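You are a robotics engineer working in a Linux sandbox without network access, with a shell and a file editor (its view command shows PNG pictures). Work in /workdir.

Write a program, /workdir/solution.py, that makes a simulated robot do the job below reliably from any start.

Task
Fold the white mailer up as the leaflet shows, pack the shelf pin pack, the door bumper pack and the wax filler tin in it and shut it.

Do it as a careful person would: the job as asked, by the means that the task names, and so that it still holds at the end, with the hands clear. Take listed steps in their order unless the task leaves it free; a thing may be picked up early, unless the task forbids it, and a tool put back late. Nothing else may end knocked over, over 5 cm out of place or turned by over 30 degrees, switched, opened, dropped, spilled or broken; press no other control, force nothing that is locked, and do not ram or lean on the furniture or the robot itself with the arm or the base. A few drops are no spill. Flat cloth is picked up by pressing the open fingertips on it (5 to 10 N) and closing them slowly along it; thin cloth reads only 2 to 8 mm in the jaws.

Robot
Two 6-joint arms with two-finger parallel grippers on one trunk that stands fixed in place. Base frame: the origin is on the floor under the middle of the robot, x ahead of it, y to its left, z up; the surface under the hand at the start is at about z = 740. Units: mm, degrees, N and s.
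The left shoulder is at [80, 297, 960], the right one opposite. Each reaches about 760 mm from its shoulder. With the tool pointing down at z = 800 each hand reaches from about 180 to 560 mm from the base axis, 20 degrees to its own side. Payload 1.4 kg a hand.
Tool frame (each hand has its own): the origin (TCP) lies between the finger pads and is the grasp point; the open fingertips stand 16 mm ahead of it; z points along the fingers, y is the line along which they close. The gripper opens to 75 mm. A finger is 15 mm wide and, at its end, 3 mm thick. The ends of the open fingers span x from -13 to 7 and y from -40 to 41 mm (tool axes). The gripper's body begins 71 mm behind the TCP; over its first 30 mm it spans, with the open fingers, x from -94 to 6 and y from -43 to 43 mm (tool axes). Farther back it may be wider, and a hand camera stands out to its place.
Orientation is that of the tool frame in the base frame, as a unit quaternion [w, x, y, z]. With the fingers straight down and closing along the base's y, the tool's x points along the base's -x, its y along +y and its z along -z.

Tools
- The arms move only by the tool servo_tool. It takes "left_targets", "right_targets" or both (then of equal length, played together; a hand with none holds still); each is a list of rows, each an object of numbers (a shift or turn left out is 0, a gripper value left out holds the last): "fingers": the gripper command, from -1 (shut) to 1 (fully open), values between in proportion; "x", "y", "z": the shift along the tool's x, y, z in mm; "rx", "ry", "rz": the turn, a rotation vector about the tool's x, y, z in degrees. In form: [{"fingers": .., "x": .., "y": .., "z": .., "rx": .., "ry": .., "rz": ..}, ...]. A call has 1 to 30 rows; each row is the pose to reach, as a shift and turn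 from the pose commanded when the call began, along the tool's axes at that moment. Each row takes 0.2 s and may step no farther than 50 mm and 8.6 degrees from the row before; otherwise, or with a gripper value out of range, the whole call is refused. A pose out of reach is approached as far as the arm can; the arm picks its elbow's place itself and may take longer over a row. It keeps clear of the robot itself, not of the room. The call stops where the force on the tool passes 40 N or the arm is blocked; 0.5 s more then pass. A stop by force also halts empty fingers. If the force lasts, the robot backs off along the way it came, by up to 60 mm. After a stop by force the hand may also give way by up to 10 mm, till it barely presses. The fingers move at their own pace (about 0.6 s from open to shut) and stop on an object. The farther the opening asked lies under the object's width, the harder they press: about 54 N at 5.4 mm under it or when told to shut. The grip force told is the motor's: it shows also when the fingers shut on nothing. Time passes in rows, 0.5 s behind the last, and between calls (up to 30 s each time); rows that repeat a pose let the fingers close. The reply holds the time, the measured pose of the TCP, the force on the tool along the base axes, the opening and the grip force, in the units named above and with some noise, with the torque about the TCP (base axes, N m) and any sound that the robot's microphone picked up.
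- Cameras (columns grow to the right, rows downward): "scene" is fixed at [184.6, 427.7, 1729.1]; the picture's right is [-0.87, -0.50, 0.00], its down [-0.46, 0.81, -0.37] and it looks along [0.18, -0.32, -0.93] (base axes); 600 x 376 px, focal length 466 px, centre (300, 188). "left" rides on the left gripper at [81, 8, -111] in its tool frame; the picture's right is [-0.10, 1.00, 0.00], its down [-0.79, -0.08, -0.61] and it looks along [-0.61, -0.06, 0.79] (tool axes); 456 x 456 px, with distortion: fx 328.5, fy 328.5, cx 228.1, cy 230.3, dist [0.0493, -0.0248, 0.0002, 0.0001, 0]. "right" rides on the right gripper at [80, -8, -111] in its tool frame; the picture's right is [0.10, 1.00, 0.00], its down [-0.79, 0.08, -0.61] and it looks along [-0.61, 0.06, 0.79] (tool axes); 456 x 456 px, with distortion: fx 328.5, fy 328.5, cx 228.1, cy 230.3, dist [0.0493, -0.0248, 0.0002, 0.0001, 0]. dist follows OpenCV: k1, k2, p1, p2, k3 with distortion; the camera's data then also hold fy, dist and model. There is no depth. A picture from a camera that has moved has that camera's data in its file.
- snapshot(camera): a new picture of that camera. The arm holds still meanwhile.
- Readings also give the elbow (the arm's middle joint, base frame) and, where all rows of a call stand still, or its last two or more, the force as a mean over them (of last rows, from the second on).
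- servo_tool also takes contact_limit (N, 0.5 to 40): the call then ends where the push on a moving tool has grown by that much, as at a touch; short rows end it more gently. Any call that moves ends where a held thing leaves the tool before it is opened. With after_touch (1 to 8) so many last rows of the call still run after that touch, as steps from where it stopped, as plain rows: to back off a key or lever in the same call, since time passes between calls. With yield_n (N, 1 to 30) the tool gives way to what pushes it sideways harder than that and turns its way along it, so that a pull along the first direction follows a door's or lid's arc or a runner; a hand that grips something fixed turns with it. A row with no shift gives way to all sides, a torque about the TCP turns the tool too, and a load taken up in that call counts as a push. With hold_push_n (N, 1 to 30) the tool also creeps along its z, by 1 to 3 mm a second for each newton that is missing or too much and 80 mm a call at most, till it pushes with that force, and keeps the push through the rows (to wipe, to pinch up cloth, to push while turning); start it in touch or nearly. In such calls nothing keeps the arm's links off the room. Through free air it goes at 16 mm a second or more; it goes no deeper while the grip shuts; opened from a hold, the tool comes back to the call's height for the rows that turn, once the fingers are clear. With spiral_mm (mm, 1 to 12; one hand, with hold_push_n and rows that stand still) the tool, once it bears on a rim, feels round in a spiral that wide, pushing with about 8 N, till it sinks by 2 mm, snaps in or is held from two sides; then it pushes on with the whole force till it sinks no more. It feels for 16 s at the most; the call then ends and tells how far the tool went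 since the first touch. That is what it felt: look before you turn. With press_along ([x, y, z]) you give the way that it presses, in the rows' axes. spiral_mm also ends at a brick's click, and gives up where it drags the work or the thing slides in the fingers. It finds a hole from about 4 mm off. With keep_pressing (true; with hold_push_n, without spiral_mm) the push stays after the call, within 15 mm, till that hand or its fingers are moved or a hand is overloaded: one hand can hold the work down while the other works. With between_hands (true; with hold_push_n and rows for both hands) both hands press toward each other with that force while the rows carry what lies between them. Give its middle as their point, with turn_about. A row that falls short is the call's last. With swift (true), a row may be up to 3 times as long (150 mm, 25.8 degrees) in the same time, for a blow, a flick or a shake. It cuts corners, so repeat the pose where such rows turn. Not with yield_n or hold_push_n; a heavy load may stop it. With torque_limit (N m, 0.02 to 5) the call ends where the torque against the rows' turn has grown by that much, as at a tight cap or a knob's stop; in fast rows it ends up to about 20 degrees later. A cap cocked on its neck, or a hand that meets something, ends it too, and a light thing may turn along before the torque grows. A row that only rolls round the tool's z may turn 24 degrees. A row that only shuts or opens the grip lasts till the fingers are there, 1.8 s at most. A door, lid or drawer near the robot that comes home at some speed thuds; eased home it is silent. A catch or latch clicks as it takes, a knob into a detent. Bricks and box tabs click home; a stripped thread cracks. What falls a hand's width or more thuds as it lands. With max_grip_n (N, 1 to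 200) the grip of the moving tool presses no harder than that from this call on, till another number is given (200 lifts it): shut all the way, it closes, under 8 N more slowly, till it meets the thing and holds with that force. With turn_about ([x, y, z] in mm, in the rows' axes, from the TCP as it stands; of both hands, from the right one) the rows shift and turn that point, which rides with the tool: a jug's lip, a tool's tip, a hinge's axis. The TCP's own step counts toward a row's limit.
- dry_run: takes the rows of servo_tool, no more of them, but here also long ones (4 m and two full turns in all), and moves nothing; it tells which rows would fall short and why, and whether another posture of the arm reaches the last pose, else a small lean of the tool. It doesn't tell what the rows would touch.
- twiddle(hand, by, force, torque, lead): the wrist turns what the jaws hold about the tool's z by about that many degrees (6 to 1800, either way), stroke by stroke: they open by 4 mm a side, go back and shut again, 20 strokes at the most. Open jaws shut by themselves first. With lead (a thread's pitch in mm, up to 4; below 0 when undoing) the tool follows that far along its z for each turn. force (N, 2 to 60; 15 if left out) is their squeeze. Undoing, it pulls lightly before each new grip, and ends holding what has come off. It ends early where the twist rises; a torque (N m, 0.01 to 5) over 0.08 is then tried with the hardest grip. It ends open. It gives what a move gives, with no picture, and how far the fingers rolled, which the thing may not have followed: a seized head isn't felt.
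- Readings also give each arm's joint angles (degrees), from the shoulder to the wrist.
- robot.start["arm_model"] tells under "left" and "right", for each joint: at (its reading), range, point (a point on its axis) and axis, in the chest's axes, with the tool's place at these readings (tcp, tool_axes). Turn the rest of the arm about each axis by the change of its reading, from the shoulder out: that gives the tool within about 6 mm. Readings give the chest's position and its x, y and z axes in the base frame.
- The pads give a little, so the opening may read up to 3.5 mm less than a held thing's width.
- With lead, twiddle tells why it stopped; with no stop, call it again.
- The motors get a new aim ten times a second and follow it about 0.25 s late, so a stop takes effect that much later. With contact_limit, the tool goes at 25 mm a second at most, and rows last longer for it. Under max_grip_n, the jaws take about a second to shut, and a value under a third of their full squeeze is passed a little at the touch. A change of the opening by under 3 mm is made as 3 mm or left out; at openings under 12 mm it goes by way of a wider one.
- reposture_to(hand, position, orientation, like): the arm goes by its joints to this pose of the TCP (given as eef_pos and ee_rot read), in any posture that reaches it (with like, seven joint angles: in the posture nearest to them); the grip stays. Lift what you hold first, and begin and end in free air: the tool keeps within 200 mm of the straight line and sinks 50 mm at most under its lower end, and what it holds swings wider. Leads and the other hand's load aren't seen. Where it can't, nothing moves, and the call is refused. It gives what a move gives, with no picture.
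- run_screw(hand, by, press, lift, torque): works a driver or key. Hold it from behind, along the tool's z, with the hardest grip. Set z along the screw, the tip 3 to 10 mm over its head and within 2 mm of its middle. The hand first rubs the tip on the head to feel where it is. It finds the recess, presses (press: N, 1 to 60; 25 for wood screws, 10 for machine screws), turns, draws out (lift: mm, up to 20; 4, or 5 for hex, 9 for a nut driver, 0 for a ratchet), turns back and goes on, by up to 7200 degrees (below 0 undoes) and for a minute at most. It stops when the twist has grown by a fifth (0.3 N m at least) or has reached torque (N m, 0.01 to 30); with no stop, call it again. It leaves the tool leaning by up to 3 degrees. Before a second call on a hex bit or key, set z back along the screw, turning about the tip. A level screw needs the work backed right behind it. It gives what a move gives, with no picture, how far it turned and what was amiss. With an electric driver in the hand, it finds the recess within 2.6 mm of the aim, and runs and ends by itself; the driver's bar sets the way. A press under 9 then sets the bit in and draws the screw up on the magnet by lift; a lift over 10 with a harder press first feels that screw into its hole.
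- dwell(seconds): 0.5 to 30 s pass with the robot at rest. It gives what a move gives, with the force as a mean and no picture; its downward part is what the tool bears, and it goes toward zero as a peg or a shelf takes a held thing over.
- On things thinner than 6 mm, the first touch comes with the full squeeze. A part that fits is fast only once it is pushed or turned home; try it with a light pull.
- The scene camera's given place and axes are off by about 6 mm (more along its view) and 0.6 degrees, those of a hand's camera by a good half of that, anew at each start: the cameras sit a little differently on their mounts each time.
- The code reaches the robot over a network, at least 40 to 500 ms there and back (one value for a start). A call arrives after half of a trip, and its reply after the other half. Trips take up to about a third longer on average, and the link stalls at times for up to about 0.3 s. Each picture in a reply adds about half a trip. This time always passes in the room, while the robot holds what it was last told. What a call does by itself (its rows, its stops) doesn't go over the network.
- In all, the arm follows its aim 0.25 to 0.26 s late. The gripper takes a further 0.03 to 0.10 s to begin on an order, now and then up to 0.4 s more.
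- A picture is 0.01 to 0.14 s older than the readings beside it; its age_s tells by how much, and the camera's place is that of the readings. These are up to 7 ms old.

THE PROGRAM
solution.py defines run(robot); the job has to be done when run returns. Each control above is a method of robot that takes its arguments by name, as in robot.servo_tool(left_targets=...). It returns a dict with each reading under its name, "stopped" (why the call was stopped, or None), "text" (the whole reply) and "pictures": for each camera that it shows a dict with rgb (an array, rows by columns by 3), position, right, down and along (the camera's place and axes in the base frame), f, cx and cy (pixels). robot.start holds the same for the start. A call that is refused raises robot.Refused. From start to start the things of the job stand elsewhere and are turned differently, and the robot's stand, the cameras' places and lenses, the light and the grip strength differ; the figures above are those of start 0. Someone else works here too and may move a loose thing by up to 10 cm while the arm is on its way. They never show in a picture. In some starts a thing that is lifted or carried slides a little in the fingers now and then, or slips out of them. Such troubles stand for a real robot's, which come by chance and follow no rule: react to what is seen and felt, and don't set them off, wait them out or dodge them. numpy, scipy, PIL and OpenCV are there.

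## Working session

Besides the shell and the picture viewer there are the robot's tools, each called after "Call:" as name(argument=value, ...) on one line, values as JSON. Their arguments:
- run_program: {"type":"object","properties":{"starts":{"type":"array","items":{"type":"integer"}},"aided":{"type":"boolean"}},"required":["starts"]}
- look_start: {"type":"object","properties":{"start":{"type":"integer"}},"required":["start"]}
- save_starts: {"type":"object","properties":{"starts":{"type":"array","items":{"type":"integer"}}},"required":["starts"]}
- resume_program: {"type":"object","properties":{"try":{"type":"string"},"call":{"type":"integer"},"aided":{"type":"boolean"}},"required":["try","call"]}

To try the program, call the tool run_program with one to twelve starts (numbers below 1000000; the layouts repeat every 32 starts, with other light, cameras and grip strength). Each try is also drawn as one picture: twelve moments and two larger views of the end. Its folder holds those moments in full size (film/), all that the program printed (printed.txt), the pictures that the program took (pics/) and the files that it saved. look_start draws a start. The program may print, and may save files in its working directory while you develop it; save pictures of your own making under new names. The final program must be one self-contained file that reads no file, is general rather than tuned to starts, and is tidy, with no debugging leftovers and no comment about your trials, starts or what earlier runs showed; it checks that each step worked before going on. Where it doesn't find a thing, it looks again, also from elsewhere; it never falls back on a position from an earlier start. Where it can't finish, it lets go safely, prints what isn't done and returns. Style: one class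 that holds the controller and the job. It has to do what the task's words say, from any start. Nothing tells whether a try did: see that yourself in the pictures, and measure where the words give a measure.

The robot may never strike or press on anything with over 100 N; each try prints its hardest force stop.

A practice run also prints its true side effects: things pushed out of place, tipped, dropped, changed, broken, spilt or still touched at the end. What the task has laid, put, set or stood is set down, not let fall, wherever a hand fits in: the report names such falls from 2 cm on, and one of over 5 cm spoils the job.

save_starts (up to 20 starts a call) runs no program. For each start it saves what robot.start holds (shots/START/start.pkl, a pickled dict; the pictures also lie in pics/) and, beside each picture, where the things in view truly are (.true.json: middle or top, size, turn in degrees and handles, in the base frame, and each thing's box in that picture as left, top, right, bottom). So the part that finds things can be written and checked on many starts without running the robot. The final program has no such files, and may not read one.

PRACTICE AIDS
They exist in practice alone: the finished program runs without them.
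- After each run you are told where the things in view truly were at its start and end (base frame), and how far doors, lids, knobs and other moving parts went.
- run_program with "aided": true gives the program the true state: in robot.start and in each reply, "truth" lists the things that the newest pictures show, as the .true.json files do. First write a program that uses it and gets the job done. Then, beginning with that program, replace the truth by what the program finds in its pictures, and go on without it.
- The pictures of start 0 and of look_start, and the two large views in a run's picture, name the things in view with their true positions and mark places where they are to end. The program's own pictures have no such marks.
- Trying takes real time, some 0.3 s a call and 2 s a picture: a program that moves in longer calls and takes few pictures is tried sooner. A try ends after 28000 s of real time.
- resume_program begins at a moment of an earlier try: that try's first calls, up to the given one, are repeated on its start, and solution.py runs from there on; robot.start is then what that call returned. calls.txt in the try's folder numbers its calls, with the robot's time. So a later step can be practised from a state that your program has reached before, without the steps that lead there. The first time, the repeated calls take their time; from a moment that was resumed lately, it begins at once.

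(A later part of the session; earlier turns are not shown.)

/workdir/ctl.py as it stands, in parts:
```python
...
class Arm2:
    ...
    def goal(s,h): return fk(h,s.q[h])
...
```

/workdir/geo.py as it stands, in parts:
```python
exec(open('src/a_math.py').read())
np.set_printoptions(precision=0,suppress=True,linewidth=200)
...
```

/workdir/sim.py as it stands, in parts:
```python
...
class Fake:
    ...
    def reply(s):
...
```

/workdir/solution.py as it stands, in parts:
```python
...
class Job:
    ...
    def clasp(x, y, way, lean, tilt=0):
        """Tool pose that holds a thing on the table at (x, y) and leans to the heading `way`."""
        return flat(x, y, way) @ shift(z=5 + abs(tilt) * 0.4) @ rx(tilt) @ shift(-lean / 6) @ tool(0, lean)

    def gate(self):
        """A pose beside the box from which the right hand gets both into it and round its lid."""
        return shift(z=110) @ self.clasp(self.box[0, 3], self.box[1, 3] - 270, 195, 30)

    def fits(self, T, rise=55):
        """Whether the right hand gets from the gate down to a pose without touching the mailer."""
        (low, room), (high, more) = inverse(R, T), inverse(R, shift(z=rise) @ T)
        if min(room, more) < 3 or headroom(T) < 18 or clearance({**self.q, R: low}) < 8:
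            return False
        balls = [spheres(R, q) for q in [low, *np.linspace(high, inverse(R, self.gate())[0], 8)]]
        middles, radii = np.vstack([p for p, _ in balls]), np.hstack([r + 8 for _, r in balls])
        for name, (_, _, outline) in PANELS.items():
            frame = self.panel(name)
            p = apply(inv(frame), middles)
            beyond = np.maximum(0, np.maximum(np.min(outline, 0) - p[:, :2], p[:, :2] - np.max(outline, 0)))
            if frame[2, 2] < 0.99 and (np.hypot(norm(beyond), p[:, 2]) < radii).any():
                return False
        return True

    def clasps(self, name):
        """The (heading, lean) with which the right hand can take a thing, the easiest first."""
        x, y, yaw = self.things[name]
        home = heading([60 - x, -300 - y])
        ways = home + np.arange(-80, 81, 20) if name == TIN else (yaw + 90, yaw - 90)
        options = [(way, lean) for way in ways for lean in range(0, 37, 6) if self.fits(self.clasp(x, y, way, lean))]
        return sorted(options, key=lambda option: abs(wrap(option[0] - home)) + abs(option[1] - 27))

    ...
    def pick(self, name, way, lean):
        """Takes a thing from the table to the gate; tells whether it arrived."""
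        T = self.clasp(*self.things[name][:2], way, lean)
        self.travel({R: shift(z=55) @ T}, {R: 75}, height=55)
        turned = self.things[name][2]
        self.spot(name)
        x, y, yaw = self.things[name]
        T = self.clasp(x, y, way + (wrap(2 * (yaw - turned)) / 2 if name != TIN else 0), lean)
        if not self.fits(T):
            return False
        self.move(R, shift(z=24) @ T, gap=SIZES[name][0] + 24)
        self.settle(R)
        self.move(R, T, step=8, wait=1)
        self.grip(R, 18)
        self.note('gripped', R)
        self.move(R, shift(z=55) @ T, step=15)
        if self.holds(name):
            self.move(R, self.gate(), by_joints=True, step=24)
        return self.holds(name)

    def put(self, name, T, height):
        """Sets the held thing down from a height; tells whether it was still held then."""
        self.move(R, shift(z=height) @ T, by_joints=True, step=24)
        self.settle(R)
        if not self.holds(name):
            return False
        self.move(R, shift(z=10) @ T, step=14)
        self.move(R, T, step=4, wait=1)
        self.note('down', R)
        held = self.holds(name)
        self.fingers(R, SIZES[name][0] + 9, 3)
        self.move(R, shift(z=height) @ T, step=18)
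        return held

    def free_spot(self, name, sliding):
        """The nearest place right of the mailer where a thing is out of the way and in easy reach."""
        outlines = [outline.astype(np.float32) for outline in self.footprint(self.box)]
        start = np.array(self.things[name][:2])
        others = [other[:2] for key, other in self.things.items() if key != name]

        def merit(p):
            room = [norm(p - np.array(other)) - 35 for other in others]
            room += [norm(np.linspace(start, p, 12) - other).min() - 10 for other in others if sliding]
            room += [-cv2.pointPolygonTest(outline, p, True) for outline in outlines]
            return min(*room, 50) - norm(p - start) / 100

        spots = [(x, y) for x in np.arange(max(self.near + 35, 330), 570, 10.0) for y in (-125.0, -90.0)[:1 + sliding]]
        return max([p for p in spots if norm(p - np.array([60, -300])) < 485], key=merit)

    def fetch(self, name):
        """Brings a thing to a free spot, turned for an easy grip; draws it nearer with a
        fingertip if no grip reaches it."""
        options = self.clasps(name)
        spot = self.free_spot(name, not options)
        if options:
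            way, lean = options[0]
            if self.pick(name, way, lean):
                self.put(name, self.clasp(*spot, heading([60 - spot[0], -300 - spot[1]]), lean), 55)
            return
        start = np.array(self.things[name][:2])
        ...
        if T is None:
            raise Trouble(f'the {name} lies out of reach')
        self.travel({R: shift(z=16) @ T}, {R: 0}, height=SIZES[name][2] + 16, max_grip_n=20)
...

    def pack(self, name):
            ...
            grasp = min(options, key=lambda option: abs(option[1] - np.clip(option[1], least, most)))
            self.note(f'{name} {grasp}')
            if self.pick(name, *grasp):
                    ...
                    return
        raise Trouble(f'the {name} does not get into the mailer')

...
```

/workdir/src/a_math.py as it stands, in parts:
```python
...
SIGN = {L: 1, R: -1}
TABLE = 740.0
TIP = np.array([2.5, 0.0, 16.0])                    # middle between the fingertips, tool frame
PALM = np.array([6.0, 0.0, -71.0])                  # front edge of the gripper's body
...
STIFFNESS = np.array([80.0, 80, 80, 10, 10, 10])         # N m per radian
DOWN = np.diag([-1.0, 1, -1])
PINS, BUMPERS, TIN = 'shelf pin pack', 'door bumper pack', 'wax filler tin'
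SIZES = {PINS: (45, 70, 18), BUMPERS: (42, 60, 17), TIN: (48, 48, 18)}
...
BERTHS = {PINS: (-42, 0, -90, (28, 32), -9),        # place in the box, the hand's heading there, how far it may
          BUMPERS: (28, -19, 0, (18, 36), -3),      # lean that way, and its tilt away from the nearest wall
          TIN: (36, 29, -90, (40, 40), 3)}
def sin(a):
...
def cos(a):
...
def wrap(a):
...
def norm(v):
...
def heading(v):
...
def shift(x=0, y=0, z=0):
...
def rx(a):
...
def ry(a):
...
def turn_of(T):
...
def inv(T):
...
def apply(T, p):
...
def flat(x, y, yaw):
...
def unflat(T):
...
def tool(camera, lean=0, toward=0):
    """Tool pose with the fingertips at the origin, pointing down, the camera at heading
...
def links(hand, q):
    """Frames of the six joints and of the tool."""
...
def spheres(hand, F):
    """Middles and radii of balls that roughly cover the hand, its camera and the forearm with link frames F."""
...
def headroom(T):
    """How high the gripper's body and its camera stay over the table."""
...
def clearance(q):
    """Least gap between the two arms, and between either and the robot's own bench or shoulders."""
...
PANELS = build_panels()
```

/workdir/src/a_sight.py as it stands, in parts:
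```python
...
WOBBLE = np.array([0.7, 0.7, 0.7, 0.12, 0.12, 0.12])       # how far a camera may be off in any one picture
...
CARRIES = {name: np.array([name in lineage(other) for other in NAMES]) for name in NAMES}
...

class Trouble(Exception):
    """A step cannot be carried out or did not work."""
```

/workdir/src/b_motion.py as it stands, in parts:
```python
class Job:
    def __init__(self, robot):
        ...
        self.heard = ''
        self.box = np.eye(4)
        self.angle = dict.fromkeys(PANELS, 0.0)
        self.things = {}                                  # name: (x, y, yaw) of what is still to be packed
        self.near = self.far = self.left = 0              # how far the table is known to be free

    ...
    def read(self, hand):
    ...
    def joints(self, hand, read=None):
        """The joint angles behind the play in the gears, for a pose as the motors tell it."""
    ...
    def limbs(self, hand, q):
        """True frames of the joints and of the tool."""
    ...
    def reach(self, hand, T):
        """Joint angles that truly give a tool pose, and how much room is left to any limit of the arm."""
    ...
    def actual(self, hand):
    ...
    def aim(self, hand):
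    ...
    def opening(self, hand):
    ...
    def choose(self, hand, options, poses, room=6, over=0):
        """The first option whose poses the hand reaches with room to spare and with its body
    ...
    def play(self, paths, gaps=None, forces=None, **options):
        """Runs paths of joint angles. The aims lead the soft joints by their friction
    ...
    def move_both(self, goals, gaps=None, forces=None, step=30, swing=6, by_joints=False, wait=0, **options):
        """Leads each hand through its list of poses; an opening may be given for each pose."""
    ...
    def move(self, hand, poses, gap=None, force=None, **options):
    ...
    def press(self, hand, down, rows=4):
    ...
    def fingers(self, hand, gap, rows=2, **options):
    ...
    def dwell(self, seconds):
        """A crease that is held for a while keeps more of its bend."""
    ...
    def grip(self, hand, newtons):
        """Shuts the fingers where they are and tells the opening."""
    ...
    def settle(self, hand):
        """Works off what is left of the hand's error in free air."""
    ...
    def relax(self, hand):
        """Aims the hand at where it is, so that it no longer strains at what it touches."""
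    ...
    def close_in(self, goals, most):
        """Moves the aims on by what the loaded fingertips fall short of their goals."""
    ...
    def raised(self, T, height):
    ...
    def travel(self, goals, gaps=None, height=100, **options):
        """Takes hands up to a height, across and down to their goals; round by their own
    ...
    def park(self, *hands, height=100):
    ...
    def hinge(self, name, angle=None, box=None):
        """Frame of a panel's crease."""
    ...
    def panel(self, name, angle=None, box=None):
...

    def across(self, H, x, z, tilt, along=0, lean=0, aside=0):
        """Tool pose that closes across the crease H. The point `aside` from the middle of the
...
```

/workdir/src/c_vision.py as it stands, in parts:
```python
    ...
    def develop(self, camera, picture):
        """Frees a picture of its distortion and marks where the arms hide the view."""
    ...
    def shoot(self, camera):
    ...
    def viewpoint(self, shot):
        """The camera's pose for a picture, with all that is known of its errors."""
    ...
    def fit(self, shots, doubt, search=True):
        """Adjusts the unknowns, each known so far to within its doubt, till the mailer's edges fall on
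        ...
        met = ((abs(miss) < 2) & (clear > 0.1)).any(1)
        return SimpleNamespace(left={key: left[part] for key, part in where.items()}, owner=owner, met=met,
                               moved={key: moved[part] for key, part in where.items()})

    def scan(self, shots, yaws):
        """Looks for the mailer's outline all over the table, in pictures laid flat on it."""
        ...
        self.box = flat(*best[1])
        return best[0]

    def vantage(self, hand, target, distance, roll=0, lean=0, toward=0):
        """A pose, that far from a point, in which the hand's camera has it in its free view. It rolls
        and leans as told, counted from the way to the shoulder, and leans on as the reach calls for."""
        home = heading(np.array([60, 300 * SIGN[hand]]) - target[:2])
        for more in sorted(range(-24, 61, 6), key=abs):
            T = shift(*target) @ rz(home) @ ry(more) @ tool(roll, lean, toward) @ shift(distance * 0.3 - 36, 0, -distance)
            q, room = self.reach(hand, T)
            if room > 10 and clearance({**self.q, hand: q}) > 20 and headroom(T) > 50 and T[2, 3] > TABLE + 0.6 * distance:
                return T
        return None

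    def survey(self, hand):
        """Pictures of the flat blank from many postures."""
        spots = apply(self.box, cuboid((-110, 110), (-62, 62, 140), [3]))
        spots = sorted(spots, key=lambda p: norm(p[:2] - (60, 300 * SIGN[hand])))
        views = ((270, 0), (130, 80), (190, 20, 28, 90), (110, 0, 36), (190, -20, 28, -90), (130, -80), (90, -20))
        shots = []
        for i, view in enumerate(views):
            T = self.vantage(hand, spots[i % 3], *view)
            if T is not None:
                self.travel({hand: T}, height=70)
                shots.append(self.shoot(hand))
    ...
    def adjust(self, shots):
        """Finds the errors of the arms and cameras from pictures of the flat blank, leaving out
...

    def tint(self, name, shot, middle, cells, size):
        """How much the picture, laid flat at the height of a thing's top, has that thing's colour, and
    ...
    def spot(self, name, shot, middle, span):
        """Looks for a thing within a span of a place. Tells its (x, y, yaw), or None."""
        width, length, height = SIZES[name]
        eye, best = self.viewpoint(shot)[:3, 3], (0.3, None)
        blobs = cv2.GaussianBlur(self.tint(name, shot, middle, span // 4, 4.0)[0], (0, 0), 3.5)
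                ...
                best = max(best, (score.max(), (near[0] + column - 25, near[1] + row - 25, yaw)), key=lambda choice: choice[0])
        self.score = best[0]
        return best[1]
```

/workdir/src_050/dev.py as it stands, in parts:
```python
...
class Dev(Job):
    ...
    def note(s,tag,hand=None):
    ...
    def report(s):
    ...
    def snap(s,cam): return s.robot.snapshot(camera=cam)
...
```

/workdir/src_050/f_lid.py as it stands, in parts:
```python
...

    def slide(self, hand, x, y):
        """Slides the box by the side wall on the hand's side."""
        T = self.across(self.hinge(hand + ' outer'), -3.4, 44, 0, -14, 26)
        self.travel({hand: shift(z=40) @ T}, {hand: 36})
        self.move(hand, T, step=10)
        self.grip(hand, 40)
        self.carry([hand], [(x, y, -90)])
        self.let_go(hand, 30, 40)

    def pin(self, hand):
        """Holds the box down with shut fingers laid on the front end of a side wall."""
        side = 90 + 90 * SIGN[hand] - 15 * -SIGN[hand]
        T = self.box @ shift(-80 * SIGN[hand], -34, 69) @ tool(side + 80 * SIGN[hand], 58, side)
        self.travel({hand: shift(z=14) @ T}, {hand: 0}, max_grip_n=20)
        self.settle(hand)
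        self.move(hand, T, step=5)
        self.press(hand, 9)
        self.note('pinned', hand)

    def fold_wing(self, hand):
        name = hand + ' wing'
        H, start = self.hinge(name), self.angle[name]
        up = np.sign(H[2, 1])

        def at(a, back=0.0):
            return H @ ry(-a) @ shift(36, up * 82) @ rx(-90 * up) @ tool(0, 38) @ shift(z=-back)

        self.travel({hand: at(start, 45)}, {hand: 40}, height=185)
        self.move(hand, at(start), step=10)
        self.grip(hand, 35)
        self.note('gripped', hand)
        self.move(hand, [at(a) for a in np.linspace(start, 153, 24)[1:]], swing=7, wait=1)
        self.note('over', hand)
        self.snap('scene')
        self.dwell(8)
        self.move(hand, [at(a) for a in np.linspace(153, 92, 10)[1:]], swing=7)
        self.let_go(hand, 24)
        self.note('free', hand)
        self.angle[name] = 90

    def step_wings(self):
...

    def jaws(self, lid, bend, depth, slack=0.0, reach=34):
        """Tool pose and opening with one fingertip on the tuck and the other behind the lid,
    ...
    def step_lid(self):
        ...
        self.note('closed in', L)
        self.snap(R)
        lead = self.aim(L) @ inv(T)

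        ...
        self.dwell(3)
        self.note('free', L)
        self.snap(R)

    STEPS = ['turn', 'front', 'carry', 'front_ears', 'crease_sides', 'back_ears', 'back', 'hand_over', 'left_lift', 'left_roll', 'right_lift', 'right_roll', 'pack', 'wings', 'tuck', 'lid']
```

```bash
cd /workdir && cp -r src src_051 && python3 - <<'E'
import re
p='src/c_vision.py'; s=open(p).read()
s=s.replace('''        return SimpleNamespace(left={key: left[part] for key, part in where.items()}, owner=owner, met=met,
                               moved={key: moved[part] for key, part in where.items()})
''','''        return SimpleNamespace(left={key: left[part] for key, part in where.items()}, owner=owner, met=met)

    def bent(self, name, angle, doubt=12):
        self.angle[name], self.doubt[name] = angle, doubt

    def look(self, *hands, doubt=5):
        """Measures the mailer's place and its flaps' angles with the scene camera and those of some hands."""
        self.study([self.shoot(camera) for camera in ('scene', *hands)], doubt)

    def study(self, shots, doubt):
        box, angle = self.box, dict(self.angle)
        wobbles = {i: WOBBLE if shot.camera in SIGN else WOBBLE * (2, 2, 4, 0.3, 0.3, 0.3) for i, shot in enumerate(shots)}
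        for lost in (False, True):
            if lost:
                self.scan(shots[:1], unflat(box)[2] + np.arange(-60, 61, 3))
            found = self.fit(shots, {'box': (doubt, doubt, 0.4 * doubt), **wobbles, **self.doubt})
            if found.met.sum() > max(40, 0.6 * len(found.met)):
                break
            self.box, self.angle = box, dict(angle)
            for shot in shots:
                shot.wobble[:] = 0
        else:
            raise Trouble('the mailer is not to be seen')
        for name in self.doubt:
            met = found.met[CARRIES[name][found.owner]]
            if met.sum() > max(5, 0.6 * len(met)):
                self.doubt[name] = max(2, 2 * found.left[name][0])
        self.found = found

    def measure(self, hand, *names):
        """Looks till the angles of these flaps are known, also from other places."""
        self.look(hand)
        for name in names:
            for view in ((0, 0), (70, 20, 90), (-70, 20, -90), (0, 35)):
                middle = apply(self.panel(name), (*np.mean(PANELS[name][2], 0), 0))
                T = self.vantage(hand, middle, 130, *view)
                if self.doubt[name] > 4 and T is not None:
                    self.travel({hand: T})
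                    self.look(hand)
            if self.doubt[name] > 4:
                raise Trouble(f'the {name} flap is not to be seen')

    def approach(self, hand, goal, gap, height=100, **options):
        """Goes to the pose that `goal` tells and looks from there; goes again if the mailer is found elsewhere."""
        for _ in range(3):
            T = goal()
            self.travel({hand: T}, {hand: gap}, height, **options)
            self.look(hand)
            if norm(apply(goal(), TIP) - apply(T, TIP)) < 10 and norm(turn_of(inv(T) @ goal())) < 10:
                return
        raise Trouble('the mailer does not stay in its place')
''')
s=s.replace('''            if room > 10 and clearance({**self.q, hand: q}) > 20 and headroom(T) > 50 and T[2, 3] > TABLE + 0.6 * distance:
                return T''','''            if (room > 10 and clearance({**self.q, hand: q}) > 20 and headroom(T) > 50 and T[2, 3] > TABLE + 0.6 * distance
                    and not self.touches(hand, [q], 20)):
                return T''')
s=s.replace('''    def tint(self''','''    def calibrate(self):
        """Finds the blank and learns from pictures of it how the arms and cameras truly stand."""
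        first = self.develop('scene', self.robot.start['pictures']['scene'])
        self.park(L, R)
        for _ in range(3):
            shots = [self.shoot('scene')]
            self.scan([first, *shots], range(-180, 180, 4))
            self.study(shots, 5)
            before = self.box
            for hand in SIGN:
                shots += self.survey(hand)
                self.park(hand)
            first = self.shoot('scene')
            self.study([first], 5)
            shots[0].wobble[:] = 0
            if norm(unflat(self.box) - unflat(before)) < 2 and self.adjust(shots):
                return
        raise Trouble('the pictures of the blank do not agree')

    def tint(self''')
s=s.replace('''        """Looks for a thing within a span of a place. Tells its (x, y, yaw), or None."""''','''        """Looks for a thing within a span of a place. Tells how well the best find matches, and its (x, y, yaw)."""''')
s=s.replace("self.viewpoint(shot)[:3, 3], (0.3, None)","self.viewpoint(shot)[:3, 3], (0, None)")
s=s.replace('''        self.score = best[0]
        return best[1]
''','''        return best

    def sight(self, name, shots, middle=(480, -40), span=360):
        """Notes the place of a thing if the pictures show it; tells whether they do."""
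        score, place = max((self.spot(name, shot, np.array(middle), span) for shot in shots), key=lambda find: find[0])
        if score > 0.28:
            self.things[name] = place
        return score > 0.28

    def find(self, *names):
        """Looks all over the table for things, also from other places."""
        for target in (None, (330, -100), (600, -100), (450, -250), (450, 100), (700, 100)):
            T = self.aim(R) if target is None else self.vantage(R, np.array([*target, TABLE]), 220)
            if T is None:
                continue
            if target:
                self.travel({R: T})
            shots = [self.shoot('scene'), self.shoot(R)]
            names = [name for name in names if not self.sight(name, shots)]
            if not names:
                return
        raise Trouble(f'the {names[0]} is not to be seen')
''')
open(p,'w').write(s)

p='src/b_motion.py'; s=open(p).read()
s=s.replace('''        self.box = np.eye(4)
        self.angle = dict.fromkeys(PANELS, 0.0)
        self.things = {}                                  # name: (x, y, yaw) of what is still to be packed
''','''        self.box = flat(*BENCH)
        self.angle = dict.fromkeys(PANELS, 0.0)
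        self.doubt = {}                                   # how far off the angle of each bent flap may be
        self.things = {}                                  # name: (x, y, yaw) of what is still to be packed
''')
s=s.replace('''    def across(self, H''','''    def touches(self, hand, postures, margin):
        """Whether an arm comes that near to a raised flap in any of these postures."""
        balls = [spheres(hand, self.limbs(hand, q)) for q in postures]
        middles, radii = np.vstack([p for p, _ in balls]), np.hstack([r + margin for _, r in balls])
        for name, (_, _, outline) in PANELS.items():
            frame = self.panel(name)
            p = apply(inv(frame), middles)
            beyond = np.maximum(0, np.maximum(np.min(outline, 0) - p[:, :2], p[:, :2] - np.max(outline, 0)))
            if frame[2, 2] < 0.99 and (np.hypot(norm(beyond), p[:, 2]) < radii).any():
                return True
        return False

    def across(self, H''')
open(p,'w').write(s)

p='src/a_math.py'; s=open(p).read()
s=s.replace('''DOWN = np.diag''','''BENCH = (385, 170, -90)                             # where both hands reach the mailer best
DOWN = np.diag''')
open(p,'w').write(s)
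E
cat > src/d_steps.py <<'E'

    # ---------------------------------------------------------------- moving the mailer

    def footprint(self, box):
        """Outlines of all panels, seen from above."""
        return [apply(self.panel(name, box=box), np.c_[outline, np.zeros(len(outline))])[:, :2].astype(np.float32)
                for name, (_, _, outline) in PANELS.items()]

    def swept(self, path):
        return [outline for box in path for outline in self.footprint(box)]

    def route(self, start, stops):
        """Poses that lead the mailer through stops (x, y, yaw), kept between the robot's bench
        and whatever stands at the back of the table."""
        path, at = [], unflat(start)
        for stop in stops:
            change = np.array(stop) - at
            change[2] = wrap(change[2] - 30) + 30
            n = int(max(abs(change[2]) / 8, norm(change[:2]) / 25)) + 1
            for x, y, yaw in at + np.outer(np.arange(1, n + 1) / n, change):
                xs = np.vstack(self.footprint(flat(0, 0, yaw)))[:, 0]
                path.append(flat(np.clip(x, 176 - xs.min(), self.far - xs.max()), y, yaw))
            at = at + change
        return path

    def plan_turn(self):
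        """A way for the blank to where the left hand can fold its front wall, as clear of the things as can be."""
        def merit(route):
            outlines = self.swept(route)
            return sum(min(room_at(place, outlines), 46) for place in self.things.values())

        x, y, yaw = unflat(self.box)
        return max((self.route(self.box, [(x, aside, yaw)] * int(aside > y + 10)
                               + [(max(410, self.near + 70), aside, np.interp(aside, [150, 300], [-5, 20]))])
                    for aside in np.arange(150, self.left - 85, 15)), key=merit)

    def pointing(self, hand, p):
        """Tool pose that points down at p and leans toward the shoulder as far as the reach calls for."""
        back = np.array([60, 300 * SIGN[hand]]) - p[:2]
        return shift(*p) @ tool(heading(back) - 70 * SIGN[hand], np.interp(norm(back), [330, 680], [0, 52]), heading(back))

    def drag(self, path):
        """Slides the flat blank along as much of a path as two pressed fingertips can do at one go."""
        path, options = [self.box] + path, {}
        spots = [(x, y) for x in (-200, -125, -60, 0, 60, 125, 200) for y in (-95, -30, 30, 95, 185, 270)
                 if abs(x) <= (200 if abs(y) < 50 else 125 if y < 100 else 60 if y < 200 else 0)]
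        for hand in SIGN:
            options[hand] = []
            for spot in spots:
                poses, balls = [], []
                for p in (apply(box, (*spot, 2)) for box in path):
                    q, room = self.reach(hand, self.pointing(hand, p))
                    if room < 15 or clearance({hand: q}) < 20 or p[0] < self.near + 15 or p[1] > self.left - 15:
                        break
                    poses.append(self.place(hand, q))
                    balls.append(spheres(hand, links(hand, q)))
                options[hand].append((np.array(spot), poses, balls))
        best = (0, 0, None)
        for a, left, left_balls in options[L]:
            for b, right, right_balls in options[R]:
                gaps = [min((norm(p[:, None] - q) - r[:, None] - s).min(), p[0, 1] - q[0, 1] - 60)
                        for (p, r), (q, s) in zip(left_balls, right_balls)]
                n = np.argmax(np.array(gaps + [0]) < 15)
                best = max(best, (n, -abs(norm(a - b) - 240) - norm(a + b - (0, 90)) / 4, {L: left[:n], R: right[:n]}),
                           key=lambda choice: choice[:2])
        n, _, poses = best
        if n < 2:
            raise Trouble('the hands find no hold to slide the blank')
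        self.travel({h: shift(z=14) @ poses[h][0] for h in SIGN}, {L: 0, R: 0}, max_grip_n=20)
        self.look(L, R)
        if norm(unflat(inv(path[0]) @ self.box)) > 8:
            return
        self.move_both({h: poses[h][:1] for h in SIGN}, step=5)
        self.play({h: [self.q[h]] * 4 for h in SIGN}, forces={h: (0, 0, -10) for h in SIGN})
        self.move_both({h: poses[h][1:] for h in SIGN}, step=14, wait=1)
        self.close_in({h: poses[h][-1] for h in SIGN}, (20, 20, 0))
        self.play({h: [self.joints(h)] * 2 for h in SIGN}, forces={h: (0, 0, 0) for h in SIGN})
        self.move_both({h: [self.raised(self.aim(h), 100)] for h in SIGN})
        self.box = path[n - 1]
        self.look(L, R, doubt=12)

    def carry(self, hands, stops):
        """Slides the mailer through poses (x, y, yaw) by what the hands hold of it."""
        held, path, at = {h: inv(self.box) @ self.aim(h) for h in hands}, [self.box], unflat(self.box)
        for stop in stops:
            n = int(abs(stop[2] - at[2]) / 10) + 1
            path += [flat(*(at + (np.array(stop) - at) * (i + 1) / n)) for i in range(n)]
            at = np.array(stop, float)
        self.move_both({h: [shift(z=3) @ B @ held[h] for B in path] + [path[-1] @ held[h]] for h in hands},
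                       forces={h: (0, 0, 0) for h in hands}, step=16, swing=4)
        self.box = path[-1]

    def hold_down(self, hand, x, y, lean):
        """Pins the mailer to the table with shut fingertips at (x, y) of the box frame."""
        def at(height):
            return self.box @ shift(x, y, height) @ tool(-90, lean)

        self.approach(hand, lambda: at(14), 0, max_grip_n=20)
        self.move(hand, at(2), step=6)
        self.press(hand, 14)

    def take(self, hand, newtons, thickness=2.4):
        """Shuts the fingers on the faces of a flap or wall."""
        if abs(self.grip(hand, newtons) - thickness) > 1.3 + thickness / 6:
            raise Trouble(f'the {hand} hand has not got hold of the card')
        self.note('gripped', hand)

    def let_go(self, hand, gap=26, rise=45):
        self.fingers(hand, gap)
        self.move(hand, self.aim(hand) @ shift(z=-rise), force=(0, 0, 0))

    # ---------------------------------------------------------------- folding

    def pinch_up(self, hand, name, width, tilt, along=0, lean=0):
        """Creases a flap that lies on the table or stands at a slope: one fingertip presses on
        the crease, the other takes the flap's edge, and the hand tilts about the first."""
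        start, level = self.angle[name], 2
        span = width * cos(start) + 2
        wide = min(74, span + (7 if start < 10 else 16))

        def at(t, gap, height=0.0):
            return self.across(self.hinge(name), -3, 0.5 + height, t, along, lean, gap / 2)

        def tips():
            """Heights of the fingertip on the crease and of the one at the edge."""
            T = self.actual(hand)
            out = T[:3, 1] * np.sign(T[:3, 1] @ self.hinge(name)[:3, 0]) * self.opening(hand) / 2
            return apply(T, TIP)[2] - out[2], apply(T, TIP)[2] + out[2]

        self.approach(hand, lambda: at(level, wide, 14 + width * sin(start)), wide, max_grip_n=16)
        self.move(hand, at(level, wide, 7), step=12)
        self.settle(hand)
        self.move(hand, at(level, wide, -0.5), step=4)
        H = self.hinge(name)
        self.contact[hand] = apply(inv(self.aim(hand)) @ H, [-3, along * np.sign(H[0, 1]), 0])
        self.press(hand, 16)
        if start < 10:
            crease = tips()[0]
            self.move(hand, at(-7, wide, 5), swing=3)
            table = tips()[1]
            level = np.degrees((table - crease) / wide)
            for _ in range(3):
                self.move(hand, at(level, wide), swing=2)
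                miss = 0.5 - (tips()[1] - tips()[0] - table + crease)
                if abs(miss) < 0.3:
                    break
                level += np.degrees(miss / wide)
            self.move(hand, at(level, span - 2), gap=width - 4.5, wait=4)
        else:
            self.move(hand, at(level, span - 2), gap=0, wait=4, max_grip_n=10)
        self.fingers(hand, 0, 3, max_grip_n=10)
        self.note(f'pinched {np.array(tips()) - TABLE}', hand)
        span = max(self.opening(hand) + 2, span - 8)
        self.move(hand, [at(t, span) for t in np.linspace(level, tilt, 9)[1:]], swing=4)
        self.note('tilted', hand)
        self.dwell(3)
        free = min(74, width + 12)
        self.move(hand, at(tilt, free), gap=75, force=(0, 0, -4), wait=1)
        self.move(hand, [at(tilt, free, 8), at(tilt / 2, free, 14), at(0, free, 18)], force=(0, 0, 0))
        self.move(hand, at(0, free, 60))
        self.bent(name, 0.6 * (start + tilt) - 7)
        self.measure(hand, name)

    def crease(self, hand, name, width, along, lean, least):
        """Pinches a flap up till it stays at some angle."""
        for _ in range(5):
            if self.angle[name] >= least:
                return
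            self.pinch_up(hand, name, width, 66 if self.angle[name] >= 10 else 46 if least > 20 else 52, along, lean)
        raise Trouble(f'the {name} flap takes no crease')

    def take_flap(self, hand, name, depth, along, leans):
        """Takes a raised flap by its faces. Tells the hand's pose in the flap's frame, after the
        mailer's place and the flap's angle have been taken from it."""
        def at(more, lean, out=0.0):
            a = self.angle[name] + more
            return self.across(self.hinge(name), (depth + out) * cos(a), (depth + out) * sin(a), a - 90, along, lean)

        way = self.choose(hand, list(product((2, 8, 14, 20), leans)), lambda *way: [at(*way, 36), at(*way)])
        self.move(hand, at(*way, 36), gap=40)
        self.move(hand, at(*way), step=8)
        self.take(hand, 35)
        T = inv(self.hinge(name)) @ self.actual(hand)
        x, _, z = apply(T, TIP)
        self.angle[name] = heading([-T[0, 2], -T[2, 2]])
        self.box = shift(*(x - z * cos(self.angle[name]) / sin(self.angle[name])) * self.hinge(name)[:3, 0]) @ self.box
        return inv(self.panel(name)) @ self.actual(hand)

    def stand_up(self, hand, name, width, along, leans, least, most):
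        """Folds a flap so far over that it springs back to upright."""
        self.crease(hand, name, width, along, leans[0], 34)
        top = 156
        for _ in range(4):
            if least <= self.angle[name] <= most:
                return
            start = self.angle[name]
            held = self.take_flap(hand, name, width - 30, along, leans)
            H = self.hinge(name)
            top = top if start < least else most - 22
            self.move(hand, [H @ ry(-a) @ held for a in np.linspace(self.angle[name], top, 20)], force=(0, 0, -4), wait=1)
            self.note('over', hand)
            self.dwell(8)
            self.move(hand, [H @ ry(-a) @ held for a in np.linspace(top, 92, 12)[1:]], force=(0, 0, 0))
            self.let_go(hand)
            self.bent(name, 88, 8)
            if name == 'front':
                for side in SIGN:
                    self.bent(side + ' front ear', -15)
            self.measure(hand, name)
            top = 162
        raise Trouble(f'the {name} flap does not stay upright')

    def twist_in(self, hand, name):
        """Takes an ear of the upright front wall from above and rolls it about its crease."""
        def at(a, rise=0.0):
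            H = self.hinge(name)
            up = np.sign(H[2, 1])
            return H @ ry(-a) @ shift(34, up * (38 + rise)) @ rx(-90 * up) @ tool(180)

        self.approach(hand, lambda: at(self.angle[name], 45), 36, height=93)
        self.move(hand, at(self.angle[name]), step=12)
        self.take(hand, 30)
        self.move(hand, [at(a) for a in np.linspace(self.angle[name], 154, 24)[1:]], swing=8, wait=1)
        self.note('over', hand)
        self.dwell(8)
        self.move(hand, [at(a) for a in np.linspace(154, 92, 10)[1:]], swing=8)
        self.let_go(hand, 22)
        self.bent(name, 88, 8)
        self.measure(hand, name)

    def fin(self, hand, a, slant, back=0.0):
        """Tool pose that holds the back ear on the hand's side while the back wall stands at `a`."""
        aside = SIGN[hand] * (90 + 26 * cos(self.angle[hand + ' back ear']))
        return self.hinge('back') @ ry(-a) @ shift(30, aside, 26) @ ry(90 - slant) @ tool(180) @ shift(z=-back)

    def raise_back(self, hand):
        """Turns the back wall upright by the ear on the hand's side and keeps it there, pressed
        to the table. It takes two grips, as the wrist cannot follow a whole right angle."""
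        def at(*where):
            return self.fin(hand, *where)

        for _ in range(4):
            start = self.angle['back']
            slant, = self.choose(hand, [(k,) for k in range(44, 92, 2)],
                                 lambda k: [at(start, k), self.raised(at(start, k, 36), 75)], room=4)
            top = min(92, 144 - slant)
            self.approach(hand, lambda: at(start, slant, 36), 30, height=75)
            self.move(hand, at(start, slant), step=8)
            self.take(hand, 50)
            self.contact[hand] = apply(inv(self.aim(hand)) @ self.hinge('back'), [0, 90 * SIGN[hand], 0])
            self.move(hand, [at(a, slant) for a in np.linspace(start, top, 16)[1:]], force=(0, 0, -1), wait=1)
            self.note(f'raised {slant}', hand)
            if top == 92:
                return self.bent('back', 88, 4)
            self.dwell(5)
            self.bent('back', 0.6 * top - 6, 8)
            self.move(hand, [at(a, slant) for a in np.linspace(top, self.angle['back'], 7)[1:]], force=(0, 0, 0))
            self.let_go(hand, rise=36)
            self.measure(hand, 'back')
        raise Trouble('the back wall does not come up')

    def lift_side(self, hand):
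        """Takes the creased inner wall by its faces and swings the whole side upright."""
        def at(a, most, lean, reach=36.0):
            slope = min(a + max(self.angle[hand + ' inner'] + 3, 34), most)
            x, z = 71.8 * cos(a) + reach * cos(slope), 71.8 * sin(a) + reach * sin(slope)
            return self.across(self.hinge(hand + ' outer'), x, z, slope - 90, 0, lean)

        way = self.choose(hand, list(product((104, 96, 89, 82), (24, 18, 30))),
                          lambda *way: [at(0, *way, 90), at(0, *way), at(85, *way)], over=18)
        self.approach(hand, lambda: at(0, *way, 90), 28)
        self.move(hand, at(0, *way), step=10)
        self.take(hand, 30)
        self.move(hand, [at(a, *way) for a in range(5, 86, 5)], step=12)
        self.note(f'lifted {way}', hand)
        self.dwell(4)
        self.move(hand, [at(a, *way) for a in range(75, 44, -10)], step=14)
        self.fingers(hand, 50)
        self.move(hand, at(45, *way, 85))
        self.bent(hand + ' outer', 42, 6)
        self.bent(hand + ' top', 2)
        self.doubt[hand + ' top'], self.doubt[hand + ' inner'] = 2, 6

    def roll_side(self, hand):
        """One finger pushes the inner wall over the top while the other drops outside the outer
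        wall; the palm then presses the tabs home as the jaws close on both walls."""
        self.look(hand)
        H, rest = self.hinge(hand + ' outer'), self.angle[hand + ' outer']
        bend = self.angle[hand + ' inner'] + self.angle[hand + ' top'] + 1

        def at(outer, bent, tilt, gap, lean, along, off=2.0):
            frame = ry(-outer) @ shift(65) @ ry(-bent / 4) @ shift(6.8) @ ry(-bent * 3 / 4)
            x, _, z = apply(frame, (50, 0, -off))
            return self.across(H, x, z, -tilt, along, lean, gap / 2)

        over = [(rest, bend, 45, 58, 25, 10, 22), (rest, bend, 48, 58, 28, 14), (60, bend + 3, 48, 60, 34, 20),
                (80, bend + 8, 46, 64, 40, 23), (92, 45, 42, 68, 45, 24), (93, 70, 30, 70, 47, 24), (93, 95, 16, 66, 47, 24),
                (92, 120, 6, 56, 47, 24), (91, 140, 0, 42, 47, 24), (90, 155, 0, 30, 47, 24)]
        self.move(hand, [shift(z=35) @ at(*over[0]), at(*over[0])], gap=58)
        self.move(hand, [at(*k) for k in over[1:]], gap=[k[3] for k in over[1:]], step=9, swing=4)
        self.note('rolled', hand)
        self.move(hand, self.across(H, -3.25, 16, 0, 24, 47), gap=[10], step=3, wait=2, force=(0, 0, -3), max_grip_n=50)
        self.grip(hand, 50)
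        self.note('shut', hand)
        self.relax(hand)
        self.relax(hand)
        self.fingers(hand, 15)
        self.heard, self.contact[hand] = '', PALM
        T = shift(z=TABLE + 72 - apply(self.aim(hand), PALM)[2]) @ self.aim(hand)
        self.move(hand, T, wait=2)
        for newtons in (12, 20, 25, 29, 32, 35, 38, 41):
            self.move(hand, T, gap=9.8, force=self.box[:3, :3] @ (0, newtons / 5, -newtons), wait=5)
            self.note(newtons, hand)
            if 'click' in self.heard or norm(self.reply[hand + '_force']) > 36:
                break
        self.press(hand, 8, 4)
        if 'click' not in self.heard:
            raise Trouble('no click')
        for part, angle in (('outer', 90), ('top', 80), ('inner', 100), ('front ear', 90), ('back ear', 90)):
            self.angle[f'{hand} {part}'] = angle
            self.doubt.pop(f'{hand} {part}', None)

    # ---------------------------------------------------------------- the steps

    def step_calibrate(self):
        self.calibrate()
        corners = np.vstack(self.footprint(self.box))
        self.near, self.far, self.left = corners[:, 0].min(), max(corners[:, 0].max(), 685), max(corners[:, 1].max(), 340)
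        self.find(*SIZES)

    def step_clear(self):
        """Puts aside the things that lie where the blank is to go."""
        for _ in range(8):
            route = self.plan_turn()
            now, turning = self.footprint(self.box), self.swept(route)
            later = self.swept(self.route(route[-1], [(400, 200, -50), BENCH]))
            in_way = [name for name, place in self.things.items()
                      if room_at(place, later) < 44 or room_at(place, turning) < min(44, room_at(place, now) - 4)]
            if not in_way:
                return
            self.fetch(in_way[0], now + turning + later)
        raise Trouble('there is no room to fold the blank')

    def step_turn(self):
        """Turns the blank till its front wall lies to the right, where the left hand can fold it."""
        for _ in range(8):
            route = self.plan_turn()
            if (abs(unflat(inv(self.box) @ route[-1])) < (20, 30, 10)).all():
                return self.park(R)
            self.drag(route)
        raise Trouble('the blank does not turn')

    def step_front(self):
        self.stand_up(L, 'front', 64.3, -35, (0, 6, 12, 18), 84.5, 91)

    def step_carry(self):
        self.take_flap(L, 'front', 34, -35, (0, 6, 12, 18))
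        self.carry([L], [(400, 200, -50), BENCH])
        self.let_go(L)
        self.look(L, doubt=8)

    def step_front_ears(self):
        self.hold_down(R, 200, 25, 38)
        for side in (R, L):
            for _ in range(3):
                if self.angle[side + ' front ear'] < 75:
                    self.twist_in(L, side + ' front ear')

    def step_crease_sides(self):
        self.park(R)
        for side in (R, L):
            self.crease(L, side + ' inner', 65, 33, 10, 15)

    def step_back_ears(self):
        for side in (R, L):
            self.stand_up(L, side + ' back ear', 55.9, 34, (16, 22), 78, 97)

    def step_back(self):
        self.hold_down(R, 128, -25, 42)
        self.raise_back(L)

    def step_hand_over(self):
        self.press(L, 5)
        self.approach(R, lambda: self.fin(R, 90, 44, 50), 34)
        self.move(R, self.fin(R, 90, 44), step=8)
        self.take(R, 50)
        self.contact[R] = apply(inv(self.aim(R)) @ self.hinge('back'), [0, -90, 0])
        self.carry([L, R], [(412, self.box[1, 3], -90)])
        self.let_go(L)
        H = self.hinge('back')
        self.move(R, H @ ry(4) @ inv(H) @ self.aim(R), force=(0, 0, -10), wait=3)
        self.note('held', R)

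    def step_left_lift(self):
        self.lift_side(L)

    def step_left_roll(self):
        self.roll_side(L)
        self.grip(L, 30)
        self.let_go(R)

    def step_right_lift(self):
        self.lift_side(R)
        self.carry([L], [(385, 120, -90)])
        self.press(L, 10)

    def step_right_roll(self):
        self.roll_side(R)
        self.let_go(R, 24)
E
python3 - <<'E'
p='/workdir/src/a_sight.py'; s=open(p).read()
s=s.replace('''class Trouble''','''def room_at(place, outlines):
    """How far a place on the table lies from the nearest of some outlines."""
    return min(-cv2.pointPolygonTest(outline, (float(place[0]), float(place[1])), True) for outline in outlines)


class Trouble''')
open(p,'w').write(s)
E
cat > src/e_pack.py <<'E'

    # ---------------------------------------------------------------- packing

    @staticmethod
    def clasp(x, y, way, lean, tilt=0):
        """Tool pose that holds a thing on the table at (x, y) and leans to the heading `way`."""
        return flat(x, y, way) @ shift(z=5 + abs(tilt) * 0.4) @ rx(tilt) @ shift(-lean / 6) @ tool(0, lean)

    def gate(self):
        """A pose beside the box from which the right hand gets both into it and round its lid."""
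        return shift(z=110) @ self.clasp(385, -150, 195, 30)

    def fits(self, T, rise=55):
        """Whether the right hand gets from the gate down to a pose without touching the mailer."""
        (low, room), (high, more) = self.reach(R, T), self.reach(R, shift(z=rise) @ T)
        return (min(room, more) > 3 and headroom(T) > 18 and clearance({**self.q, R: low}) > 8
                and not self.touches(R, [low, *np.linspace(high, self.reach(R, self.gate())[0], 8)], 8))

    def clasps(self, name):
        """The (heading, lean) with which the right hand can take a thing, the easiest first."""
        x, y, yaw = self.things[name]
        home = heading([60 - x, -300 - y])
        ways = home + np.arange(-80, 81, 20) if name == TIN else (yaw + 90, yaw - 90)
        options = [(way, lean) for way in ways for lean in range(0, 37, 6) if self.fits(self.clasp(x, y, way, lean))]
        return sorted(options, key=lambda option: abs(wrap(option[0] - home)) + abs(option[1] - 27))

    def holds(self, name):
        return abs(self.opening(R) - SIZES[name][0]) < 8

    def close_look(self, name, span=60):
        """Measures a thing's place with the hand's camera; tells whether it is about where it was."""
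        before = self.things[name]
        if not self.sight(name, [self.shoot(R)], before[:2], span):
            self.move(R, self.gate(), by_joints=True)
            self.find(name)
            return False
        return norm(np.subtract(self.things[name], before)[:2]) < 15

    def pick(self, name, way, lean):
        """Takes a thing from the table to the gate; tells whether it arrived."""
        turned = self.things[name][2]
        self.travel({R: shift(z=55) @ self.clasp(*self.things[name][:2], way, lean)}, {R: 75}, height=55)
        if not self.close_look(name):
            return False
        x, y, yaw = self.things[name]
        T = self.clasp(x, y, way + (wrap(2 * (yaw - turned)) / 2 if name != TIN else 0), lean)
        if not self.fits(T):
            return False
        self.move(R, shift(z=24) @ T, gap=SIZES[name][0] + 24)
        self.settle(R)
        self.move(R, T, step=8, wait=1)
        self.grip(R, 18)
        self.note('gripped', R)
        self.move(R, shift(z=55) @ T, step=15)
        if self.holds(name):
            self.move(R, self.gate(), by_joints=True, step=24)
        return self.holds(name)

    def put(self, name, T, height):
        """Sets the held thing down from a height; tells whether it was still held then."""
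        self.move(R, shift(z=height) @ T, by_joints=True, step=24)
        self.settle(R)
        if not self.holds(name):
            return False
        self.move(R, shift(z=10) @ T, step=14)
        self.move(R, T, step=4, wait=1)
        self.note('down', R)
        held = self.holds(name)
        self.fingers(R, SIZES[name][0] + 9, 3)
        self.move(R, shift(z=height) @ T, step=18)
        return held

    def free_spot(self, name, outlines, sliding):
        """The nearest place right of the mailer where a thing is out of the way and in easy reach."""
        start = np.array(self.things[name][:2])
        others = [other[:2] for key, other in self.things.items() if key != name]

        def merit(p):
            room = [norm(p - np.array(other)) - 35 for other in others]
            room += [norm(np.linspace(start, p, 12) - other).min() - 10 for other in others if sliding]
            return min(*room, room_at(p, outlines), 55) - norm(p - start) / 100

        spots = [(x, y) for x in np.arange(max(self.near + 35, 260), 570, 10.0) for y in (-125.0, -90.0)[:1 + sliding]]
        return max([p for p in spots if norm(p - np.array([60, -300])) < 485], key=merit)

    def fetch(self, name, outlines):
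        """Brings a thing to a spot clear of some outlines, turned for an easy grip; draws it nearer
        with a fingertip if no grip reaches it."""
        options = self.clasps(name)
        spot = self.free_spot(name, outlines, not options)
        self.note(f'fetch {name} to {spot} by {options[:1]}')
        if options:
            way, lean = options[0]
            if self.pick(name, way, lean):
                self.put(name, self.clasp(*spot, heading([60 - spot[0], -300 - spot[1]]), lean), 55)
        else:
            start = np.array(self.things[name][:2])
            way, home = spot - start, heading((60, -300) - start)
            touch = shift(*start + 8 * way / norm(way), TABLE + SIZES[name][2])
            poses = (touch @ tool(home + aside + roll, lean, home + aside)
                     for lean in (20, 32, 44, 52, 58, 63) for aside in (0, 20, 40) for roll in (0, 85, -85))
            T = next((T for T in poses if self.fits(T, 16) and self.fits(shift(*way) @ T, 16)), None)
            if T is None:
                raise Trouble(f'the {name} lies out of reach')
            self.travel({R: shift(z=16) @ T}, {R: 0}, height=SIZES[name][2] + 16, max_grip_n=20)
            if self.close_look(name) and norm(self.things[name][:2] - start) < 10:
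                self.move(R, T, step=5)
                self.press(R, 5)
                self.move(R, shift(*way) @ T, step=14, wait=1)
                self.note('drawn', R)
                self.relax(R)
                self.move(R, shift(z=40) @ self.aim(R))
        self.move(R, self.gate(), gap=75, by_joints=True, step=42, swing=8)
        self.find(name)

    def pack(self, name):
        x, y, way, (least, most), tilt = BERTHS[name]
        for _ in range(8):
            options = [option for option in self.clasps(name) if least - 6 <= option[1] <= most + 6]
            if not options:
                self.fetch(name, self.footprint(self.box))
                continue
            grasp = min(options, key=lambda option: abs(option[1] - np.clip(option[1], least, most)))
            self.note(f'{name} {grasp}')
            if self.pick(name, *grasp):
                self.look()
                T = shift(z=3.5) @ self.clasp(*apply(self.box, (x, y, 0))[:2], unflat(self.box)[2] + way,
                                              np.clip(grasp[1], least, most), tilt)
                beside = shift(-25, -150, 95) @ T
                self.move(R, beside, by_joints=True, step=24)
                done = self.put(name, T, 95)
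                seen = self.sight(name, [self.shoot(R)], apply(T, TIP)[:2], 40)
                self.move(R, beside)
                if done:
                    self.move(R, self.gate(), by_joints=True, step=42, swing=8)
                    return self.things.pop(name)
            self.move(R, self.gate(), gap=75, by_joints=True, step=42, swing=8)
            self.find(name)
        raise Trouble(f'the {name} does not get into the mailer')

    def step_pack(self):
        self.let_go(L, 24)
        self.park(L)
        self.travel({R: self.gate()}, {R: 75})
        self.look(R)
        self.find(*self.things)
        for name in list(SIZES):
            self.pack(name)
            self.report()
E
python3 - <<'E'
p='/workdir/src/f_lid.py'; s=open(p).read()
a=s.index('    def slide('); b=s.index('    def jaws(')
s=s[:a]+'''    def slide(self, hand, x, y):
        """Slides the box by the side wall on the hand's side."""
        def at(rise=0.0):
            return self.across(self.hinge(hand + ' outer'), -3.4, 44 + rise, 0, -14, 26)

        self.approach(hand, lambda: at(40), 36)
        self.move(hand, at(), step=10)
        self.take(hand, 40, 8.6)
        self.carry([hand], [(x, y, -90)])
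        self.let_go(hand, 30, 40)

    def pin(self, hand):
        """Holds the box down with shut fingers laid on the front end of a side wall."""
        def at(rise=0.0):
            side = 90 + 105 * SIGN[hand]
            return self.box @ shift(-80 * SIGN[hand], -34, 69 + rise) @ tool(side + 80 * SIGN[hand], 58, side)

        self.approach(hand, lambda: at(14), 0, max_grip_n=20)
        self.move(hand, at(10))
        self.settle(hand)
        self.move(hand, at(), step=5)
        self.press(hand, 9)
        self.note('pinned', hand)

    def fold_wing(self, hand):
        name = hand + ' wing'

        def at(a, back=0.0):
            H = self.hinge(name)
            up = np.sign(H[2, 1])
            return H @ ry(-a) @ shift(36, up * 82) @ rx(-90 * up) @ tool(0, 38) @ shift(z=-back)

        self.approach(hand, lambda: at(self.angle[name], 45), 40, height=185)
        self.move(hand, at(self.angle[name]), step=10)
        self.take(hand, 35)
        self.move(hand, [at(a) for a in np.linspace(self.angle[name], 153, 24)[1:]], swing=7, wait=1)
        self.note('over', hand)
        self.dwell(8)
        self.move(hand, [at(a) for a in np.linspace(153, 92, 10)[1:]], swing=7)
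        self.let_go(hand, 24)
        self.bent(name, 89, 6)
        self.look(hand)

    def step_wings(self):
        self.bent('lid', 0, 3)
        for hand, other in ((R, L), (L, R)):
            self.slide(hand, 385, 35 * SIGN[hand])
            self.move(hand, shift(0, 60 * SIGN[hand], 20) @ self.aim(hand))
            self.look(hand, doubt=8)
            self.pin(other)
            for _ in range(2):
                if self.angle[hand + ' wing'] < 84:
                    self.fold_wing(hand)
            if hand == R:
                self.park(R, L)

    def step_tuck(self):
        def at(lid, a, back=0.0, along=0):
            H = self.hinge('tuck', {**self.angle, 'lid': lid})
            return self.across(H, (38 + back) * cos(a), (38 + back) * sin(a), a - 90, along, 40)

        self.approach(L, lambda: at(self.angle['lid'], self.angle['tuck'], 14, -100), 50, height=215)
        lid, start = self.angle['lid'], self.angle['tuck']
        self.move(L, at(lid, start), step=14)
        self.take(L, 35)
        self.move(L, [at(*stage) for stage in np.linspace((lid, start), (-14, 90), 16)[1:]], wait=1)
        self.note('over', L)
        self.dwell(7)
        self.move(L, [at(*stage) for stage in np.linspace((-14, 90), (3, 47), 7)[1:]])
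        self.fingers(L, 30)
        self.move(L, at(3, 47, 28))
        self.bent('lid', 0, 4)
        self.bent('tuck', 46, 8)
        self.look(L, R)

'''+s[b:]
s=s.replace('''        self.note('free', L)
        self.snap(R)
''','''        self.bent('lid', 90, 5)
        self.bent('tuck', 88, 2)
        self.look(L, R)
        self.park(L, R)
        self.look()
''').replace("        self.snap(R)\n","").replace("STEPS = ['turn'","STEPS = ['calibrate', 'clear', 'turn'")
open(p,'w').write(s+'\n')
E
```

```text
(no output)
```

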